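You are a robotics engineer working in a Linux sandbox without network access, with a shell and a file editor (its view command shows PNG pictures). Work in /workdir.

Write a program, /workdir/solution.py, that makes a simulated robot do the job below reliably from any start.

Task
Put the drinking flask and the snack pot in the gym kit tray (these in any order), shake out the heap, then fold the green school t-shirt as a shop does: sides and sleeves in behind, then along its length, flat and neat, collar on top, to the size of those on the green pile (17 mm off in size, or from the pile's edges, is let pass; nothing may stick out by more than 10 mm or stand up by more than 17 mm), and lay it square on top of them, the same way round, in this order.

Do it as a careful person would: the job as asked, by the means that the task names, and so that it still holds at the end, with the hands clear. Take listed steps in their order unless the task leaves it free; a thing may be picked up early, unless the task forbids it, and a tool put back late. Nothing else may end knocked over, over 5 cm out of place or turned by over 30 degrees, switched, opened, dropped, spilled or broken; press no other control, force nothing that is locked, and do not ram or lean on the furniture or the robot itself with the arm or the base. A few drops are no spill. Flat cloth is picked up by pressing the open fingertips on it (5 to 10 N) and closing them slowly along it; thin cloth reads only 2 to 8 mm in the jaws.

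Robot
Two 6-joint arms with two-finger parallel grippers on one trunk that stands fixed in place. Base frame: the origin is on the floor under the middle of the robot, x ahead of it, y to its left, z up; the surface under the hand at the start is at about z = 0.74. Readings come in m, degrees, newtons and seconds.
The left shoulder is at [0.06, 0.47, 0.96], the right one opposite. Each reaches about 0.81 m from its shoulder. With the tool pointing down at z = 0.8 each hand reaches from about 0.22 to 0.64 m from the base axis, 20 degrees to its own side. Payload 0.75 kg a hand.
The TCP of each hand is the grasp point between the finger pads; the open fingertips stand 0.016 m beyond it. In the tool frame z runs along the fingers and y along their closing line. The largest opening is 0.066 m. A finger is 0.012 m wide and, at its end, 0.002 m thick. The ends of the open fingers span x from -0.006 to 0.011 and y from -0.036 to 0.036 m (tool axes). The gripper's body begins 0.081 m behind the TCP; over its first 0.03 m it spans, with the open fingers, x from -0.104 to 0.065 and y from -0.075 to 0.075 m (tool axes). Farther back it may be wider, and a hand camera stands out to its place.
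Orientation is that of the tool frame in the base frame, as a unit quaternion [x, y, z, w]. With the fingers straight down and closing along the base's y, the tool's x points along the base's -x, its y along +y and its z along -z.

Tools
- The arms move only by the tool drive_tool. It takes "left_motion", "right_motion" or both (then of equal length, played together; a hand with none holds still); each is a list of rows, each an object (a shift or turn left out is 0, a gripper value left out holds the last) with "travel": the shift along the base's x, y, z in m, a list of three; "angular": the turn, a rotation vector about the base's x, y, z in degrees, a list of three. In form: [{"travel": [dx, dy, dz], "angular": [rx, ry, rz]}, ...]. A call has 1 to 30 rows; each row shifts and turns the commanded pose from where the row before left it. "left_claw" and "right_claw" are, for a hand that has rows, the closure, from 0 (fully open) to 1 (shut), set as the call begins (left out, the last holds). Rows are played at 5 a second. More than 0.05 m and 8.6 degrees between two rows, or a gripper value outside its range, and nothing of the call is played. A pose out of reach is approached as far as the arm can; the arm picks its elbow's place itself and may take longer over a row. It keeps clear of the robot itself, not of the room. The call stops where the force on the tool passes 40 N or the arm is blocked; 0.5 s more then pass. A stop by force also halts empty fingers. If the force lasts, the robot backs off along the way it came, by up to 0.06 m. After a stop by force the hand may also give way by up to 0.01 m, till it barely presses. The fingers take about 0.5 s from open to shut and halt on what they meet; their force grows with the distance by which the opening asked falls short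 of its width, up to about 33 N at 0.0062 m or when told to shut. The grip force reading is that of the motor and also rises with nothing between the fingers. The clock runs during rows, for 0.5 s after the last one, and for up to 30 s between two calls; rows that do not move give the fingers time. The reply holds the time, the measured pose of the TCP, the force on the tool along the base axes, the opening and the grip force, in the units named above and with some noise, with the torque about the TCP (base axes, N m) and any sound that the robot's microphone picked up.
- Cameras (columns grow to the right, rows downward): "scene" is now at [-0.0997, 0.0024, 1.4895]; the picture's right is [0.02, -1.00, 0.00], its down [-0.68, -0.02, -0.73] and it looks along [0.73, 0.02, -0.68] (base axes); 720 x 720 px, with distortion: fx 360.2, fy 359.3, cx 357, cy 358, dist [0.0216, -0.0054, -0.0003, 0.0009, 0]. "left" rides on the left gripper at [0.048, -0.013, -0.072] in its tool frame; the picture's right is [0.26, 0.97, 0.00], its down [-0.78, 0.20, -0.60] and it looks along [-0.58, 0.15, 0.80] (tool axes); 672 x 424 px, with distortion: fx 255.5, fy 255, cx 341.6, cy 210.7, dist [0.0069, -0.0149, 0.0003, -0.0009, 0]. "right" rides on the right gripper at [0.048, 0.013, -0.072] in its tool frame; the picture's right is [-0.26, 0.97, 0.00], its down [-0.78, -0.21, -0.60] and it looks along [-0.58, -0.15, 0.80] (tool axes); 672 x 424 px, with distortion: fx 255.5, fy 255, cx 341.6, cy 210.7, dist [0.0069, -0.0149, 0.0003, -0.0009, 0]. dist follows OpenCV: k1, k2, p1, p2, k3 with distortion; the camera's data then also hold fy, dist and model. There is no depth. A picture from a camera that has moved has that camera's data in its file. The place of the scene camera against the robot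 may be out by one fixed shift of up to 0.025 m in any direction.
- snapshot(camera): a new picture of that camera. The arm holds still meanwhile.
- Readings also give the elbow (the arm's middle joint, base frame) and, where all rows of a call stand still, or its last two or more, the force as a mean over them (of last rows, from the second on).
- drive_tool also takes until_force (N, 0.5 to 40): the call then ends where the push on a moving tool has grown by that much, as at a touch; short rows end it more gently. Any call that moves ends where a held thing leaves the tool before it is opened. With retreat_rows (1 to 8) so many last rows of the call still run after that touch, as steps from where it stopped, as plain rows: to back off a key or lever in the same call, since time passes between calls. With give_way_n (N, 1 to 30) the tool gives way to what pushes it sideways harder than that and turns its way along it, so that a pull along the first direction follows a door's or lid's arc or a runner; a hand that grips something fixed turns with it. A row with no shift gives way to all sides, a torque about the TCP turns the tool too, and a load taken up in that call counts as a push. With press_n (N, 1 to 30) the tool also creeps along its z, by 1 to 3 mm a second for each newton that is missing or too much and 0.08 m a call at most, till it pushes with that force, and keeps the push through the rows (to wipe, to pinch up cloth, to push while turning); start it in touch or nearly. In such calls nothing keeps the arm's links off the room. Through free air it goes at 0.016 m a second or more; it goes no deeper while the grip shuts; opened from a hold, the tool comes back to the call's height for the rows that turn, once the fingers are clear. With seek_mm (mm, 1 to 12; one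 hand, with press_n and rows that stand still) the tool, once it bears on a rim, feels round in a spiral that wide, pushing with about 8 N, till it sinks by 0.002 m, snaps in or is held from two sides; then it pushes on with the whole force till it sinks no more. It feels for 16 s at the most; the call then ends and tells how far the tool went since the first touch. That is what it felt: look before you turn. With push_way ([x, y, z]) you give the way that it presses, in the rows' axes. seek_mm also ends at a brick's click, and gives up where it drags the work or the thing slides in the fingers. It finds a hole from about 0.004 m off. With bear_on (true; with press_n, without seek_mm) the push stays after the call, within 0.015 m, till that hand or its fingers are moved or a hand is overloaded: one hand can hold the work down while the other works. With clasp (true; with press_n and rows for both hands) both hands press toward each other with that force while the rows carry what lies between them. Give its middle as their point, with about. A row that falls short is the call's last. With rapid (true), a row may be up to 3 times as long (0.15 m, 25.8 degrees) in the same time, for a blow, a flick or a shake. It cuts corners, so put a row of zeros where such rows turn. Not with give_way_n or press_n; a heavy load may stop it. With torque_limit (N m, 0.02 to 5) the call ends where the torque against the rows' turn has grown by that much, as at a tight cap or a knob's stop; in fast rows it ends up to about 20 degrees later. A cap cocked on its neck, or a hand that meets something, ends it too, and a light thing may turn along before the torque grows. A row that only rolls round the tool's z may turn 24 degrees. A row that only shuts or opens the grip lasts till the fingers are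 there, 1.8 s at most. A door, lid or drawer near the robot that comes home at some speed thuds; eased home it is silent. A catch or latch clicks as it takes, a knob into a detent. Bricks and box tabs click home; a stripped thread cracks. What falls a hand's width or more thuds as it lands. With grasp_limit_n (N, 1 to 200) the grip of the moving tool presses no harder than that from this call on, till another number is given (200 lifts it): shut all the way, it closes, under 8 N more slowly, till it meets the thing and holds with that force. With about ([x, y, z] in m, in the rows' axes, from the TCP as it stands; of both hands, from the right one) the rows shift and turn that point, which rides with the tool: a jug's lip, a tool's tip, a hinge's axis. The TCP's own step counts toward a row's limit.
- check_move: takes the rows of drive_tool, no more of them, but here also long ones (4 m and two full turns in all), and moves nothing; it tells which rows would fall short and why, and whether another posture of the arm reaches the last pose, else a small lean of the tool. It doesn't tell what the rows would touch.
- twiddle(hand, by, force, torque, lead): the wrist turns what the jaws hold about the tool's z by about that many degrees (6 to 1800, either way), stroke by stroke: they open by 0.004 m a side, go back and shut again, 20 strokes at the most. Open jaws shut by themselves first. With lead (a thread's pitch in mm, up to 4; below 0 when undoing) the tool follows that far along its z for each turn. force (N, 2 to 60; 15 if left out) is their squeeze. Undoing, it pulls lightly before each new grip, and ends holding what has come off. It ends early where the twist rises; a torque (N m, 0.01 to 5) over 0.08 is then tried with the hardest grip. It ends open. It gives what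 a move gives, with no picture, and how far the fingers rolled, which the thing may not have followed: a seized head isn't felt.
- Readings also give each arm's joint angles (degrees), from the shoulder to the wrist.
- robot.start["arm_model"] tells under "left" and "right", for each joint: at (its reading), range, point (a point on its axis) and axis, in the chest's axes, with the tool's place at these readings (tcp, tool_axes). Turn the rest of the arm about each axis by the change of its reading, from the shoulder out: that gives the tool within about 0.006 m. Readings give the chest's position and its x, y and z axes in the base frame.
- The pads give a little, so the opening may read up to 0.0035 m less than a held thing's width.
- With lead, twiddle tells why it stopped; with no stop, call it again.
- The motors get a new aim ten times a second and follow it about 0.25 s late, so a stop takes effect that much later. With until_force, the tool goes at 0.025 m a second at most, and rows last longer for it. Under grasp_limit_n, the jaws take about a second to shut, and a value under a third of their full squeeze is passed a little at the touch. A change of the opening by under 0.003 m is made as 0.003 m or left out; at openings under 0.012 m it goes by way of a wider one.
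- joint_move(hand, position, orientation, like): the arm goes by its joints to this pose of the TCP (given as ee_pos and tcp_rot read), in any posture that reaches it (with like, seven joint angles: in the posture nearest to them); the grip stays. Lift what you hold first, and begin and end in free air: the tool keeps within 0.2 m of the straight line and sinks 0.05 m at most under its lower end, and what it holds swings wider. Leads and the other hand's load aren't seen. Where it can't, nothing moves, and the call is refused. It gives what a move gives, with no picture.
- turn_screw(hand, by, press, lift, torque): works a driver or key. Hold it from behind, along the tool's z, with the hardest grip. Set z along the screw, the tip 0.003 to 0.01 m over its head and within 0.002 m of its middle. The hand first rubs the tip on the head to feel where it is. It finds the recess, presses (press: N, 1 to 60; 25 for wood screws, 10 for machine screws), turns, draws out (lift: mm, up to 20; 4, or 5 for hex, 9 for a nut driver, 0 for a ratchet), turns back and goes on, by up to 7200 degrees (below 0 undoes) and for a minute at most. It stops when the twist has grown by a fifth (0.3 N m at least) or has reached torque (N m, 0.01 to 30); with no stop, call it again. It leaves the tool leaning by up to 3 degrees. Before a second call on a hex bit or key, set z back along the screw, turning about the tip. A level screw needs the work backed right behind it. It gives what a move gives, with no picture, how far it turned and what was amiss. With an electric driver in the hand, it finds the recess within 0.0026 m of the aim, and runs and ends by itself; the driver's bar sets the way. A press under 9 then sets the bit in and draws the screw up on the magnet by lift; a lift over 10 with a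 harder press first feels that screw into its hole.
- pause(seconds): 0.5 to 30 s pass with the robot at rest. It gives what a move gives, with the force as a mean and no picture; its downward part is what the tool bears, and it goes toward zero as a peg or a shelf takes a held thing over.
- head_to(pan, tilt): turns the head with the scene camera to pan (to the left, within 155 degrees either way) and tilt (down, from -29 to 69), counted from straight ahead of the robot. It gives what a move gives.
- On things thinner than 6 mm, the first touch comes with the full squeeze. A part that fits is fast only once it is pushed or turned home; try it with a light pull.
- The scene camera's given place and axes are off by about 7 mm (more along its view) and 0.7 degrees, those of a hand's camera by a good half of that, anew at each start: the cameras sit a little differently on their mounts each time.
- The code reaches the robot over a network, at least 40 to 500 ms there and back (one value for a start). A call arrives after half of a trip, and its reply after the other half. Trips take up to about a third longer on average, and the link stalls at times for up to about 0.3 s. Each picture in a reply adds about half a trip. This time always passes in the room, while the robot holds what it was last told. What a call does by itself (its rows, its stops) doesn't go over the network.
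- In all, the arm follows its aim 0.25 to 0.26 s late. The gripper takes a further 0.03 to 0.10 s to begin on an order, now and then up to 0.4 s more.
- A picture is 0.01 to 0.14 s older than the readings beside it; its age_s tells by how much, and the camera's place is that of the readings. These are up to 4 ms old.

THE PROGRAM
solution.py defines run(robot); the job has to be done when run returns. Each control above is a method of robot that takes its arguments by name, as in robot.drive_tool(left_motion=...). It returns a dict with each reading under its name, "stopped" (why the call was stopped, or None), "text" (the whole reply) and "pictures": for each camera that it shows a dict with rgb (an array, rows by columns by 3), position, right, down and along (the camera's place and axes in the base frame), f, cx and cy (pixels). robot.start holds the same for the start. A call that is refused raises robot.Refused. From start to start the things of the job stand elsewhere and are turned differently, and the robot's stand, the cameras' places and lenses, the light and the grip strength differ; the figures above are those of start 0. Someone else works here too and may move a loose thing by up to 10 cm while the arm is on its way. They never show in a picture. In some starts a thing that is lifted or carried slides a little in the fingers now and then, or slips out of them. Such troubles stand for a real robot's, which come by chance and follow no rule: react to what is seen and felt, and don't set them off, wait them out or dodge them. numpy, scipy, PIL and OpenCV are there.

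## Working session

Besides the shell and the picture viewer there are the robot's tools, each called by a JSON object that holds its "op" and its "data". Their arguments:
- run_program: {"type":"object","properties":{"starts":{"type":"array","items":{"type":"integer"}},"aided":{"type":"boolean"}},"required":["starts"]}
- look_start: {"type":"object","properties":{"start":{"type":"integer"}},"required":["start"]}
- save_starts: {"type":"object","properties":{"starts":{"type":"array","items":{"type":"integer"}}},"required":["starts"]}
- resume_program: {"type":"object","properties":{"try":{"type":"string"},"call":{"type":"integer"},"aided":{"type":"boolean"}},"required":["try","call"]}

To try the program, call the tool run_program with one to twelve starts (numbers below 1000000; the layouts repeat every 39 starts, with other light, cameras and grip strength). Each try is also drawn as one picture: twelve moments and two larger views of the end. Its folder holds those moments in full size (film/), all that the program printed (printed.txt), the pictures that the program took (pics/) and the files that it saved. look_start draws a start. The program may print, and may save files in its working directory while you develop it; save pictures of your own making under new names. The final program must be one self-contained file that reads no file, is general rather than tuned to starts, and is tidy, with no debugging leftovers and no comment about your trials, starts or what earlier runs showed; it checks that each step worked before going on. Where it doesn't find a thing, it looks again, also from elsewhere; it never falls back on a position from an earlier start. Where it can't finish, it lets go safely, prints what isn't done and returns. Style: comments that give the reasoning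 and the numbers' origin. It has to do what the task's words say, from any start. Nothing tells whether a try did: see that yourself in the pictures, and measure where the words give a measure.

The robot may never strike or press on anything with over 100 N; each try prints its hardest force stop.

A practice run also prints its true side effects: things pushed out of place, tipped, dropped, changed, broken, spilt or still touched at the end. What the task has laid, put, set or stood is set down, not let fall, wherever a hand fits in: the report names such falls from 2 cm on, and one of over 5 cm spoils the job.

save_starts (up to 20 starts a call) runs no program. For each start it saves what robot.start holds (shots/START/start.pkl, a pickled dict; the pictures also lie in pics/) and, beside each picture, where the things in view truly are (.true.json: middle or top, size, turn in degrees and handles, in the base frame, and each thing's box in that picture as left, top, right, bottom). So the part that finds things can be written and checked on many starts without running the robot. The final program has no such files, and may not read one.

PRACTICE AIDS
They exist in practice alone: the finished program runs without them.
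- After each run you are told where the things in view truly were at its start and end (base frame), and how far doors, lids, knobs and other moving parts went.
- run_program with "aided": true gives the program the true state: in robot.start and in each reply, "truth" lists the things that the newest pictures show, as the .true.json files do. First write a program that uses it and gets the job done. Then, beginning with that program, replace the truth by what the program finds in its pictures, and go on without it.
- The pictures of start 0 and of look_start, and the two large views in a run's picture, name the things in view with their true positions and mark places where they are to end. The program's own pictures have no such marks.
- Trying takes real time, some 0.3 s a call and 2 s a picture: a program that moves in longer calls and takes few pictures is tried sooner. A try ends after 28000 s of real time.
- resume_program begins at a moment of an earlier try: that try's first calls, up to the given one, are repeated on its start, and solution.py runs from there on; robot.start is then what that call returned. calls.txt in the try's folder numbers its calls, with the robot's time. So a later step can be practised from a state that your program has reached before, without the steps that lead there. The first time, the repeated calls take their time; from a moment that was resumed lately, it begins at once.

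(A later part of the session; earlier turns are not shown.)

```bash
cd /workdir/dev; cat motion.py; cat job.py debug.py m1.py e1.py
```

```text
import math

import cv2
import numpy as np
from scipy import ndimage, optimize
from scipy.spatial.transform import Rotation

# ----------------------------------------------------------------------------------------------
# The arms
# ----------------------------------------------------------------------------------------------
HANDS = ("left", "right")
SIDE = {"left": 1.0, "right": -1.0}
OTHER = {"left": "right", "right": "left"}
SHOULDER = {hand: np.array([0.06, 0.47 * SIDE[hand], 0.96]) for hand in HANDS}
UPPER_ARM, FOREARM, WRIST_TO_TCP = 0.3059, 0.300, 0.200     # link lengths from arm_model
TCP_TO_TIP = 0.016
TABLE = 0.74
UP = np.array([0.0, 0.0, 1.0])
FINGERS_DOWN = Rotation.from_quat([0, 1, 0, 0])


class Trouble(Exception):
    """A step went wrong in a way that its caller has to deal with."""


def unit(v):
    return np.asarray(v, float) / max(np.linalg.norm(v), 1e-9)


def way(degrees):
    return np.array([math.cos(math.radians(degrees)), math.sin(math.radians(degrees))])


def bearing(v):
    return math.degrees(math.atan2(v[1], v[0]))


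def wrap(degrees, period=360.0):
    return (degrees + period / 2) % period - period / 2


def at(xy, height):
    """The point so high above the table."""
    return np.array([xy[0], xy[1], TABLE + height])


def leaning(lean, towards):
    """The turn that swings hanging fingers by `lean` degrees towards that bearing."""
    return Rotation.from_rotvec([*(way(towards - 90) * lean), 0], degrees=True)


def tool(yaw=0.0, lean=0.0, towards=None):
    """Fingers down, closing across the bearing `yaw`, then leant (by default towards `yaw`)."""
    return (leaning(lean, yaw if towards is None else towards)
            * Rotation.from_euler("z", yaw, degrees=True) * FINGERS_DOWN)


def yaw_of(turn):
    return bearing(turn.apply((0, 1, 0))) - 90


def outwards(hand, point):
    return bearing(np.asarray(point)[:2] - SHOULDER[hand][:2])


def reachable(hand, tip, turn):
    """Inverse kinematics, keeping off the joints' ends and the two singular postures."""
    axes = turn.as_matrix()
    wrist = tip - axes[:, 2] * (WRIST_TO_TCP + TCP_TO_TIP) - SHOULDER[hand]
    span = np.linalg.norm(wrist)
    # Close to full stretch (0.606 m) the joints' friction reads as tens of newtons at the tool.
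    if not 0.2 < span < 0.588:
        return False
    rise = math.atan2(math.hypot(wrist[0], wrist[1]), wrist[2])
    upper = rise - math.acos((UPPER_ARM ** 2 + span ** 2 - FOREARM ** 2) / (2 * UPPER_ARM * span))
    fore = rise + math.acos((FOREARM ** 2 + span ** 2 - UPPER_ARM ** 2) / (2 * FOREARM * span))
    forearm = Rotation.from_euler("ZY", [math.atan2(wrist[1], wrist[0]), fore])
    local = forearm.inv() * turn
    if local.apply(UP)[2] > math.cos(math.radians(14)):
        return False
    roll, pitch, spin = local.as_euler("ZYZ", degrees=True)
    # The upper arm stands 11.3 degrees ahead of the shoulder's reading, which ends at 70.
    return math.degrees(upper) - 11.3 < 68 and pitch < 122 and abs(roll) < 130 and abs(spin) < 168


def within_reach(hand, tip, turn):
    """`turn`, leant from or to the shoulder by as little as lets the arm get there; else None."""
    towards = outwards(hand, tip)
    for lean in sorted(range(-40, 111, 2), key=abs):
        if reachable(hand, tip, leaning(lean, towards) * turn):
            short = lean - 2 * np.sign(lean)
            while abs(lean - short) > 0.3:
                middle = (short + lean) / 2
                if reachable(hand, tip, leaning(middle, towards) * turn):
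                    lean = middle
                else:
                    short = middle
            return leaning(lean, towards) * turn
    return None


def blend(first, second, share):
    return Rotation.from_rotvec((second * first.inv()).as_rotvec() * share) * first


class Arms:
    """Moves the fingertips through way points. A way point is (tip, turn); None keeps either."""

    def __init__(self, robot):
        self.robot = robot
        self.reply = robot.start if "left_ee_pos" in robot.start else robot.pause(seconds=0.5)
        self.aim, self.wish = {}, {}
        self.offset = {hand: np.zeros(3) for hand in HANDS}     # from the readings to the truth
        for hand in HANDS:
            self.take_over(hand)

    def take_over(self, hand):
        """After a stop the robot's commanded pose is the measured one."""
        self.aim[hand] = (self.tip(hand), self.turn(hand))
        self.wish[hand] = self.turn(hand)

    def turn(self, hand):
        return Rotation.from_quat(self.reply[hand + "_tcp_rot"])

    def tip(self, hand):
        return self.reply[hand + "_ee_pos"] + self.offset[hand] + self.turn(hand).apply(UP) * TCP_TO_TIP

    def opening(self, hand):
        return self.reply[hand + "_width"]

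    def plan(self, paths, speed, rows, rapid):
        """The poses of all rows, five a second; the hands pass their way points together."""
        factor = 3 if rapid else 1
        longest, widest = min(speed * 0.2, 0.046 * factor), 8.4 * factor
        poses = {hand: [self.aim[hand]] for hand in paths}
        wish = {hand: self.wish[hand] for hand in paths}
        for leg in range(max(map(len, paths.values()))):
            ends = {}
            for hand, path in paths.items():
                tip, turn = path[leg] if leg < len(path) else (None, None)
                ends[hand] = (poses[hand][-1][0] if tip is None else np.asarray(tip, float),
                              wish[hand] if turn is None else turn)
            count = max(rows[leg] if leg < len(rows) else 1, *(
                math.ceil(np.linalg.norm(ends[hand][0] - poses[hand][-1][0]) / longest - 1e-6)
                for hand in paths))
            while True:
                steps = {hand: self.leg(hand, poses[hand][-1][0], wish[hand], *ends[hand], count)
                         for hand in paths}
                sharpest = max(math.degrees((b[1] * a[1].inv()).magnitude()) for hand in paths
                               for a, b in zip([poses[hand][-1]] + steps[hand], steps[hand]))
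                if sharpest <= widest:
                    break
                count = math.ceil(count * min(sharpest / widest, 30) + 0.01)
                if count > 120:
                    raise Trouble("no smooth way for the wrist")
            for hand in paths:
                poses[hand] += steps[hand]
                wish[hand] = ends[hand][1]
        return poses, wish

    def leg(self, hand, tip, turn, end_tip, end_turn, count):
        steps = []
        for share in np.arange(1, count + 1) / count:
            point = tip + (end_tip - tip) * share
            pose = within_reach(hand, point, blend(turn, end_turn, share))
            if pose is None:
                raise Trouble(f"the {hand} hand cannot reach {np.round(point, 3)}")
            steps.append((point, pose))
        return steps

    def move(self, paths, speed=0.23, rows=(), claw=None, **options):
        """Plays the paths ({hand: way points}); `rows` are the least rows for each leg.
        Returns why the robot stopped short, or None."""
        poses, wish = self.plan(paths, speed, rows, options.get("rapid", False))
        motions = {}
        for hand in paths:
            tcp = [tip - turn.apply(UP) * TCP_TO_TIP for tip, turn in poses[hand]]
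            turns = [turn for _, turn in poses[hand]]
            motions[hand] = [
                {"travel": (tcp[i + 1] - tcp[i]).tolist(),
                 "angular": (turns[i + 1] * turns[i].inv()).as_rotvec(degrees=True).tolist()}
                for i in range(len(tcp) - 1)]
            closure = claw.get(hand) if isinstance(claw, dict) else claw
            if closure is not None:
                options[hand + "_claw"] = closure
        for first in range(0, len(motions[hand]), 30):
            self.reply = self.robot.drive_tool(
                **{hand + "_motion": motions[hand][first:first + 30] for hand in paths}, **options)
            stop = self.reply["stopped"] or ("out of reach" if "out of reach" in self.reply["text"] else None)
            if stop:
                for hand in paths:
                    self.take_over(hand)
                return stop
        for hand in paths:
            self.aim[hand], self.wish[hand] = poses[hand][-1], wish[hand]
        return None

    def picture(self, camera):
        return self.robot.snapshot(camera=camera)["pictures"][camera]


# ----------------------------------------------------------------------------------------------
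# The job
# ----------------------------------------------------------------------------------------------
def lay_aside(bench):
    """Whatever cloth is held comes down on the bare table; then the hands let go and make way."""
    held = holding(bench)
    if held:
        shift = np.array([0, max(-0.08 - min(bench.spot(hand)[1] for hand in held), 0), 0])
        ends = {hand: np.clip(bench.tip(hand) + shift, (0.28, -1, 0), (0.55, 0.42, 2)) for hand in held}
        bench.move({hand: [(np.maximum(ends[hand], (0, -1, TABLE + 0.1)), None), (at(ends[hand], 0.03), None)] for hand in held})
    let_go(bench, HANDS)
    bench.park()


def fold_shirt(bench, attempts):
    for attempt in range(attempts):
        try:
            bench.pile = bench.find("pile", near=((0.38, -0.31), 0.13))
            pickle.dump(bench.pile, open('pile.pkl', 'wb'))  #dbg
            hands = shake_out(bench)
            second_side(bench, hands, *first_side(bench, *hands))
            bench.late = True  #dbg
            fold_length(bench, *turn_strip(bench, hands[1]))
            lay_on_pile(bench)
            return
        except Trouble as trouble:
            print(f"Starting again: {trouble}.")
            log('TROUBLE', trouble)  #dbg
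            if hasattr(bench, 'late'): raise  #dbg
            lay_aside(bench)
    raise Trouble("the shirt would not fold")

# ---- development only
import os, time, pickle, sys
START=int(os.getcwd().split('start')[-1].split('_')[0]) if 'start' in os.path.basename(os.getcwd()) else 0
_T0=time.time(); _LOG=open('log.txt','a') if 'runs' in os.getcwd() else sys.stdout
TRUTH=[None]; PICS=[]
def log(*a):
    print(*a,file=_LOG,flush=True)
def truth(name='green school t-shirt'):
    t=[x for x in (TRUTH[0] or []) if x['name']==name]
    return t[0] if t else None
_move=Arms.move; _pic=Arms.picture; _NCALL=[0]
def _caller():
    f=sys._getframe(2)
    while f.f_code.co_name in('go','carry','follow'): f=f.f_back
    return f
def _lmove(s,paths,*a,**k):
    stop=_move(s,paths,*a,**k); r=s.reply
    o='[%4.0f|%5.1f] %s'%(time.time()-_T0,r['clock'],(_caller()).f_code.co_name[:12].ljust(12))
    for h in paths:
        z=s.turn(h).apply(UP)
        o+=' %s %s e=%s l=%.0f F=%s w=%.1f'%(h[0].upper(),np.round(s.tip(h),3),np.round((s.tip(h)-s.aim[h][0])*1000).astype(int),np.degrees(np.arccos(min(-z[2],1))),np.round(r[h+'_contact_force']).astype(int),r[h+'_width']*1000)
    ex=[l for l in r['text'].split('\n') if not l.startswith(('left_','right_','clock','chest','head','left joints allow','right joints allow','stops so far'))]
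    log(o,*ex); _state(s)
    return stop
def _lpic(s,camera):
    r=s.robot.snapshot(camera=camera); TRUTH[0]=r.get('truth') or TRUTH[0]; t=truth()
    f=sorted(x for x in os.listdir('pics') if x.endswith(camera+'.png'))
    f=f[-1] if f else '?'
    log('  pic',f,*((t['own_corners'],t.get('neck'),'open',t['lies_open'],'top',t['top_z']) if t and camera=='scene' else ()))
    PICS.append(dict(file=f,reply={k:v for k,v in s.reply.items() if k not in('pictures','truth')},truth=TRUTH[0],aim={h:(s.aim[h][0],s.aim[h][1].as_quat()) for h in HANDS},wish={h:s.wish[h].as_quat() for h in HANDS}))
    pickle.dump(PICS,open('pics.pkl','wb')); _state(s)
    return r['pictures'][camera]
Arms.move=_lmove; Arms.picture=_lpic

_locate=locate
def locate(view,balance,name,near,within):
    p,q=_locate(view,balance,name,near,within)
    N={'pot':'snack pot','flask':'drinking flask','tray':'gym kit tray','pile':'folded green t-shirt'}
    t=truth(N.get(name))
    log('  locate',name,np.round(p,3),'q=%.2f'%q,*(('err',np.round((p[:2]-t['centre'][:2])*1000)) if t else ()))
    return p,q
def guarded(f):
    def run(robot):
        try: f(robot)
        except Exception as e:
            import traceback; log(traceback.format_exc()); print('ERR',repr(e)[:100])
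    return run
def resumed(robot,run_dir):
    """dev: a Bench in the state of an earlier run at this moment"""
    d='/workdir/runs/'+run_dir; now=robot.start['clock']; log('resume at',now,sorted(robot.start)[:4])
    b=Bench(robot)
    b.fix,b.offset,b.balance,b.hand_balance=pickle.load(open(d+'/cal.pkl','rb'))[:4]
    pickle.dump((b.fix,b.offset,b.balance,b.hand_balance),open('cal.pkl','wb'))
    if os.path.exists(d+'/pile.pkl'): b.pile=pickle.load(open(d+'/pile.pkl','rb')); pickle.dump(b.pile,open('pile.pkl','wb'))
    if os.path.exists(d+'/states.pkl'): S=pickle.load(open(d+'/states.pkl','rb'))
    else: S=[dict(p,clock=p['reply']['clock']) for p in pickle.load(open(d+'/pics.pkl','rb'))]
    p=[p for p in S if p['clock']<=now+0.05][-1]
    for h in HANDS:
        b.aim[h]=(p['aim'][h][0],Rotation.from_quat(p['aim'][h][1])); b.wish[h]=Rotation.from_quat(p['wish'][h]) if 'wish' in p else b.aim[h][1]
    STATES.append(p)
    return b
STATES=[]
def _state(s):
    STATES.append(dict(clock=s.reply['clock'],aim={h:(s.aim[h][0],s.aim[h][1].as_quat()) for h in HANDS},wish={h:s.wish[h].as_quat() for h in HANDS}))
    pickle.dump(STATES,open('states.pkl','wb'))

@guarded
def run(robot):
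    b=Bench(robot); b.calibrate()
    pickle.dump((b.fix,b.offset,b.balance,b.hand_balance),open('cal.pkl','wb'))
    stow(b); fold_shirt(b,2); print('done')

def pile_truth(tag):
    for t in TRUTH[0] or []:
        if t['name']=='green school t-shirt': log(tag,'shirt',t['centre'],t['corners'],t['top_z'])
    log(tag,'pile',[(t['centre'],t['yaw']) for t in TRUTH[0] or [] if t['name']=='folded green t-shirt'])

@guarded
def run(robot):
    b=resumed(robot,'028_start46')
    fold_length(b,*see_strip(b,180))
    come=draw_pile_near(b); pile_truth('NEAR')
    lay_on_pile(b); pile_truth('LAID')
    b.park(['left']); push_pile(b,-come); b.look(); pile_truth('END')
```

```bash
cd /workdir/dev; cat bench.py handle.py unfold.py
```

```text
# ----------------------------------------------------------------------------------------------
# The robot at its table
# ----------------------------------------------------------------------------------------------
PARK = {"left": at((0.33, 0.40), 0.22), "right": at((0.33, -0.42), 0.22)}   # hides nothing from the head
BOARD_SIDE = ((0.52, -0.28), 0.28)      # where the right hand can work: middle and radius
FOUND = 0.35                            # least outline fit; things in full view reach 0.5 to 0.9


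def closure(opening):
    return 1 - min(opening / 0.066, 1)


class Bench(Arms):
    """The arms together with the head camera, which is calibrated on their own fingertips."""

    def __init__(self, robot):
        super().__init__(robot)
        self.fix, self.balance, self.hand_balance = np.zeros(6), np.ones(3), np.ones(3)
        self.pile = None

    def look(self):
        return View(self.picture("scene"), self.fix)

    def lag(self, hand):
        """How far the soft arm rests from its command."""
        return self.tip(hand) - self.aim[hand][0]

    def go(self, paths, **options):
        """A move that has to arrive."""
        stop = self.move(paths, **options)
        if stop:
            raise Trouble(f"a move was stopped: {stop}")

    def spot(self, hand):
        return self.tip(hand)[:2]

    def span(self):
        return np.linalg.norm(self.spot("left") - self.spot("right"))

    def press(self, hands, force, rows, **options):
        """Feels down for what is below. The command creeps on under the tips, by 1 mm for 1.2 N."""
        stop = self.move({hand: [(None, None)] for hand in hands}, rows=[rows],
                         press_n=force, push_way=[0, 0, -1], **options)
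        for hand in hands:
            self.aim[hand] = (np.r_[self.aim[hand][0][:2], self.tip(hand)[2] - force / 1200], self.aim[hand][1])
        return stop

    def grip(self, hands, opening, rows=4):
        """The rows move by a hair: in still ones the robot waits up to 5 s on fingers that creep."""
        return self.move({hand: [(self.aim[hand][0] - UP * 0.0011 * (1 - row % 2), None) for row in range(rows)]
                          for hand in hands}, claw=closure(opening))

    def park(self, hands=HANDS):
        """Straight up off whatever is below, then aside."""
        self.go({hand: [(at(self.aim[hand][0], max(self.aim[hand][0][2] - TABLE, 0.14)), None),
                        (PARK[hand], tool())] for hand in hands}, claw=0)

    def calibrate(self):
        """The head camera's data are out by up to 5 cm on the table. The fingertips, held just over
        its bare parts, near and far, tie the picture to the arms."""
        self.reply = self.robot.head_to(pan=0, tilt=45)
        stations = [{"left": (0.29, 0.37), "right": (0.28, -0.10)}, {"left": (0.56, 0.38), "right": (0.47, -0.12)}]
        facing = tool(0, -15)       # leant towards the head, the fingers are seen at full length
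        shots = []
        for aside in (0, 0.02, -0.02):
            for station in stations:
                self.go({hand: [(at(self.aim[hand][0], max(self.aim[hand][0][2] - TABLE, 0.15)), None),
                                (at(np.add(xy, (-abs(aside), aside)), 0.15), facing),
                                (at(np.add(xy, (-abs(aside), aside)), 0.02), None)]
                         for hand, xy in station.items()}, claw=0)
                picture = self.picture("scene")
                shots += [(hand, View(picture), self.tip(hand), self.turn(hand), self.opening(hand)) for hand in HANDS]
            sightings = see_fingertips(shots)
            if len(sightings) >= 4:
                fix, offset, misses = fit_camera(picture, sightings)
                if np.sum(misses < 2) >= 4:
                    self.fix, self.offset, self.balance = fix, offset, table_grey(View(picture, fix))
                    self.hand_balance = table_grey(View(self.picture("right")))
                    for hand in HANDS:
                        self.aim[hand] = (self.aim[hand][0] + offset[hand], self.aim[hand][1])
                    return
        raise Trouble("the head camera does not find the fingertips")

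    def hand_view(self, hand):
        return View(self.picture(hand), np.r_[self.offset[hand], 0, 0, 0])

    def find(self, name, view=None, near=BOARD_SIDE, least=FOUND):
        """The pose of a solid thing. What the head misses, hidden or washed out by the light, the right
        hand's camera looks for too. Then the arms move, and both look again."""
        for station in (at((0.50, -0.28), 0.17), PARK["right"], at((0.46, -0.15), 0.2), None):
            view = view or self.look()
            pose, fit = locate(view, self.balance, name, *near)
            if fit > least:
                return pose
            close = self.hand_view("right")
            pose, fit = locate(close, self.hand_balance, name, *near)
            if fit > FOUND:
                # That camera's aim is out by some degrees; the tray, seen by both, tells how much.
                (here, first), (there, second) = (locate(*camera, "tray", *BOARD_SIDE)
                                                  for camera in ((view, self.balance), (close, self.hand_balance)))
                agreed = min(first, second) > FOUND and np.linalg.norm(here[:2] - there[:2]) < 0.04
                return pose + (here - there) * agreed
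            if station is not None:
                self.go({hand: [(self.aim[hand][0] + UP * 0.05, None), end]
                         for hand, end in zip(HANDS, ((PARK["left"], tool()), (station, tool(0, 10))))})
            view, near = None, BOARD_SIDE
        raise Trouble(f"the {name} is not to be seen")

    def see_from_hand(self, hand, colour, around):
        """Where the open or holding hand's own camera sees the middle of this colour, near the point
        `around` and on its level; None if it doesn't. The gap between the fingers, found in the same
        picture, takes out the error of the camera's mount."""
        view, turn = self.hand_view(hand), self.turn(hand)
        if self.opening(hand) > 0.06:
            across = np.linspace(-0.044, 0.044, 177)
            line = self.tip(hand) + turn.apply(np.c_[0 * across - FINGER_EDGE, across, 0 * across - 0.012])
            rise = ndimage.gaussian_filter1d(np.log(view.sample(view.rgb, line[None])[0].max(1) + 20.0), 2, order=1)
            view.place -= turn.apply((0, (across[np.argmax(rise[:45])] + across[132 + np.argmin(rise[132:])]) / 2, 0))
        ground = np.asarray(around) + np.c_[square(0.06, 0.002), np.zeros(61 * 61)]
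        weights = view.sample(likeness(view, self.hand_balance, *colour), ground[None])[0]
        return weights @ ground / weights.sum() if weights.sum() > 60 else None


# ----------------------------------------------------------------------------------------------
# Handling cloth
# ----------------------------------------------------------------------------------------------
NEAR_EDGE = 0.25        # nearer than this, an upright gripper would meet the robot's own platform
PINCH_REACH = 0.70      # from the shoulder; farther out the fingers lean too much for a firm pinch
HOLDS, FIRM = 0.0008, 0.002     # empty jaws read 0, a pinch of front and back together 2.4 mm or more
PINCH, INSET = 0.04, 0.016      # the opening for a pinch, and how far in from the edge its middle lies
ASIDE = {"left": (0.33, 0.36), "right": (0.33, -0.32)}      # from here the hands hide none of the shirt
# The hands' stations (x, height) that lay a hanging shirt with its lower end NEAR or FAR.
NEAR, FAR = 1, -1
LAY = {NEAR: [(0.26, 0.42), (0.28, 0.32), (0.37, 0.18), (0.49, 0.07), (0.605, 0.012)],
       FAR: [(0.63, 0.42), (0.61, 0.32), (0.52, 0.18), (0.40, 0.07), (0.28, 0.012)]}


def in_reach(hand, xy):
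    return xy[0] > NEAR_EDGE and np.linalg.norm(xy - SHOULDER[hand][:2]) < PINCH_REACH


def pinch_turn(hand, xy, yaw):
    """The tool's turn for a pinch: both fingertips level, closing as nearly across `yaw` as the
    reach allows."""
    out = outwards(hand, xy)
    options = [(abs(wrap(out + aside - yaw, 180)) + 0.2 * abs(aside) + lean + 2 * max(lean - 30, 0), out + aside, lean)
               for aside in range(-90, 91, 6) for lean in range(0, 51, 2)]
    for _, yaw, lean in sorted(options):
        if xy[0] > NEAR_EDGE + 0.002 * lean * way(yaw)[0]:
            turn = tool(yaw, lean)
            if all(reachable(hand, at(xy, height), turn) for height in (-0.01, 0.02)):
                return turn
    raise Trouble("the cloth is out of reach")


def pinch(bench, poses, opening, floor=0.0, inwards=None):
    """Presses the open fingertips on the cloth and shuts them. poses: {hand: (xy, turn)}.
    Returns the hands that hold cloth."""
    bench.go({hand: [(at(bench.aim[hand][0], max(bench.aim[hand][0][2] - TABLE, 0.07)), None),
                     (at(xy, floor + 0.09), turn), (at(xy, floor + 0.03), None)] for hand, (xy, turn) in poses.items()},
             claw=closure(opening))
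    # The tips touch at a reading up to 7 mm off the table's height, so the last bit goes by feel.
    bench.move({hand: [(at(xy, floor + 0.008) - bench.lag(hand), None)] for hand, (xy, _) in poses.items()}, speed=0.06)
    bench.press(poses, 7, rows=5)
    for share in (0.7, 0.4, 0.1) if inwards else ():      # the hand follows, so the inner finger stands still
        bench.move({hand: [(bench.aim[hand][0] + np.r_[way(inwards[hand]), -0.2] * opening * 0.16,
                            leaning(1.3, inwards[hand]) * bench.wish[hand])] for hand in poses},
                   claw=closure(opening * share))
    for attempt in range(3):
        bench.grip(poses, 0, rows=4 if inwards else 6)
        if all(bench.opening(hand) < 0.02 for hand in poses):
            break
    return [hand for hand in holding(bench, poses) if bench.opening(hand) > FIRM]


def take_hold(bench, grips, opening=PINCH):
    """Pinches the cloth's edge. grips: {hand: (point on the edge, way inwards, yaw)}. A hand that
    gets too little tries again, wider and farther in."""
    for attempt in range(3):
        spots = {hand: point + inwards * (INSET + 0.006 * attempt) for hand, (point, inwards, _) in grips.items()}
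        got = pinch(bench, {hand: (spots[hand], pinch_turn(hand, spots[hand], grips[hand][2])) for hand in grips},
                    opening + 0.005 * attempt)
        grips = {hand: grip for hand, grip in grips.items() if hand not in got}
        if not grips:
            return
        log('MISSED', list(grips))  #dbg
        let_go(bench, grips)
    raise Trouble("the fingers get no hold of the cloth")


def tip_grip(cloth, point):
    inwards = cloth.inwards(point)
    return point, inwards, bearing(inwards)


def holding(bench, hands=HANDS):
    return [hand for hand in hands if HOLDS < bench.opening(hand) < 0.025]


def carry(bench, paths, **options):
    """A move at whose end all its hands must still hold the cloth."""
    bench.go(paths, **options)
    if len(holding(bench, paths)) < len(paths):
        raise Trouble("the shirt has slipped from the fingers")


def let_go(bench, hands, opening=0.03):
    for attempt in range(4):            # a gripper may start late
        hands = [hand for hand in hands if bench.opening(hand) < opening - 0.004]
        if hands:
            bench.grip(hands, opening + 0.001 * attempt, rows=3)


def wipe_off(bench, direction, ends=None, rise=0.02):
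    """The fingers open a little and leave sideways, which lays down the cloth that stood between them."""
    let_go(bench, HANDS, 0.016)
    ends = ends or {hand: aloft(hand, ASIDE[hand], 0.15) for hand in HANDS}
    ways = direction if isinstance(direction, dict) else dict.fromkeys(HANDS, direction)
    bench.go({hand: [(bench.aim[hand][0] + np.r_[ways[hand] * 0.025, height], None) for height in (rise, 0.08)] + [ends[hand]]
              for hand in HANDS})


def aloft(hand, xy, height, yaw=None):
    """A way point whose tool leans outwards the more the higher and farther it is, which keeps the
    wrist bent by some 35 degrees and the elbow well short of straight."""
    lean = 115 * height + 120 * max(np.linalg.norm(xy - SHOULDER[hand][:2]) - 0.52, 0)
    return at(xy, height), tool(outwards(hand, xy) if yaw is None else yaw, lean, outwards(hand, xy))


def abreast(ys, stations, yaws=None):
    """Paths through the stations (x, height) that keep each hand at its y."""
    return {hand: [aloft(hand, (x, ys[hand]), height, yaws and yaws[hand]) for x, height in stations] for hand in HANDS}


def hang(bench, paths, shakes):
    """Lifts the shirt along these paths and shakes it out."""
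    carry(bench, {hand: [(bench.aim[hand][0] + UP * 0.09, None)] + path for hand, path in paths.items()})
    carry(bench, {hand: [(bench.aim[hand][0] - UP * 0.1, None), (None, None),
                         (bench.aim[hand][0], None), (None, None)] * shakes for hand in paths}, speed=0.7, rapid=True)


def spread(bench, paths):
    """Swings the hanging shirt out, so that its lower end lands first, and draws it flat."""
    carry(bench, paths, speed=0.7, rows=[2, 2, 2, 3, 4], rapid=True)


# ----------------------------------------------------------------------------------------------
# Shaking out the heap
# ----------------------------------------------------------------------------------------------
PACKET_WIDE, PACKET_LONG = 0.184, 0.224     # the shirts on the pile, as the head measures them
FOLD_LINE = 0.100       # where to pinch for a side fold; the crease comes to lie some 7 mm farther in
SHOULDER_GRIP = 0.135   # from the middle line to the first grip on a shoulder, just inside its seam


def draw_out(bench):
    """The left hand lifts the shirt, shakes it and draws it across the table. What trails is the
    point farthest from the grip, so a corner of the hem or the end of a sleeve."""
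    # The way is 0.15 m longer than the shirt, which pulls out a tip that has landed tucked under.
    start, end = np.array([0.28, -0.09]), np.array([0.65, 0.43])

    def over(share, height):
        return aloft("left", start + (end - start) * share, height)

    hang(bench, {"left": [over(0.2, 0.56)]}, shakes=2)
    carry(bench, {"left": [over(0, 0.53), over(0.15, 0.42), over(0.6, 0.14), over(1, 0.025)]}, speed=0.3)


def take_both_ends(bench):
    """Goes from tip to trailing tip till the shirt's whole diagonal lies between the two."""
    cloth = see_shirt(bench, 0.012)
    # On its far side the heap's outline is that of its top, with bare table at the seeming place.
    corners = [point for point in cloth.corners(0.03)[0] if cloth.inwards(point)[0] > -0.6]
    tips = sorted(corners, key=lambda point: -np.linalg.norm(point - cloth.middle)) + [cloth.nearest(SHOULDER["left"][:2])]
    # Drawn out and less the grip, the diagonal measures 0.44 to 0.48 m.
    for enough in (0.445, 0.435, 0.42, 0.40):
        tips = [point for point in tips if in_reach("left", point)]
        if not tips:
            raise Trouble("the shirt is out of reach")
        log('ONE', np.round(tips[0], 3))  #dbg
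        take_hold(bench, {"left": tip_grip(cloth, tips[0])})
        draw_out(bench)
        cloth = see_shirt(bench)
        tips = cloth.tips(bench.spot("left"))
        lengths = np.linalg.norm(tips - bench.spot("left"), axis=1)
        log('strip', np.round(tips[:3], 3).tolist(), np.round(lengths[:3], 3))  #dbg
        ends = [point for point in tips[lengths > enough] if in_reach("right", point)]
        if ends:
            return take_hold(bench, {"right": tip_grip(cloth, ends[0])})
        let_go(bench, ["left"])
    raise Trouble("the heap does not come apart")


def lay_by_ends(bench):
    """Held by two points, the shirt is shaken and laid away from the robot, so that what hung lowest
    lies where both hands reach it."""
    ys = {"right": -0.14, "left": bench.span() + 0.01 - 0.14}
    hang(bench, abreast(ys, [(0.42, 0.46)]), shakes=2)
    paths = abreast(ys, LAY[NEAR])
    paths["left"][-1][0][1] -= 0.025    # slack, or it would spring away when one hand lets go
    spread(bench, paths)


def better_grip(bench, cloth):
    """Which hand is to take which part of the shirt next, and by what grip. Held by its diagonal,
    the shirt lies doubled, and the shoulder above the held hem corner sticks out. Held by both
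    sleeves, it lies open with the hem towards the robot."""
    left, right = bench.spot("left"), bench.spot("right")
    pose, misfit = cloth.pose_from_grips(left, right)
    held = dict(zip(HANDS, in_shirt(pose, [left, right])))
    log('found', round(misfit, 4), np.round(pose, 3), np.round(in_shirt(pose, [left, right]), 3).tolist())  #dbg
    low, high = sorted(HANDS, key=lambda hand: held[hand][0])
    if held[low][0] < 0.09:
        side = np.sign(held[low][1])
        hand, part, tip = high, "shoulder", on_shirt(pose, (0.382, SHOULDER_GRIP * side))
        point, inwards = cloth.nearest(tip), unit(bench.spot(low) - tip)
        # If the other half reaches over the new line between the hands, it may stay hung over it.
        line = unit(held[high] - held[low])
        shoulder, hem = (abs(wrap(bearing(spot - held[low]) - bearing(line)))
                         for spot in (in_shirt(pose, tip), CORNERS["hem", -side][0]))
        log('clear', round(shoulder - hem))  #dbg
        safe = shoulder > hem - 9        # degrees; a corner of up to 4 cm slips off
    else:
        tip, inner = on_shirt(pose, CORNERS["hem", np.sign(held["left"][1])])
        hand, part, point, inwards = "left", "hem", cloth.corner_near(tip, inner), unit(inner - tip)
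        safe = point is not None and held[low][0] > 0.2
    if misfit > 0.011 or not safe or np.linalg.norm(point - tip) > 0.035 or not in_reach(hand, point):
        raise Trouble("the shirt does not fall open")
    return hand, part, (point, inwards, bearing(inwards))


def shake_out(bench):
    """Ends with the shirt held along one side. Returns the hand at the hem and the one at the shoulder."""
    take_both_ends(bench)
    for attempt in range(3):
        lay_by_ends(bench)
        hand, part, grip = better_grip(bench, see_shirt(bench))
        log('NEXT', hand, part, np.round(grip[0], 3))  #dbg
        let_go(bench, [hand])
        take_hold(bench, {hand: grip})
        if part == "shoulder":
            return OTHER[hand], hand
    raise Trouble("the shirt does not fall open")
```

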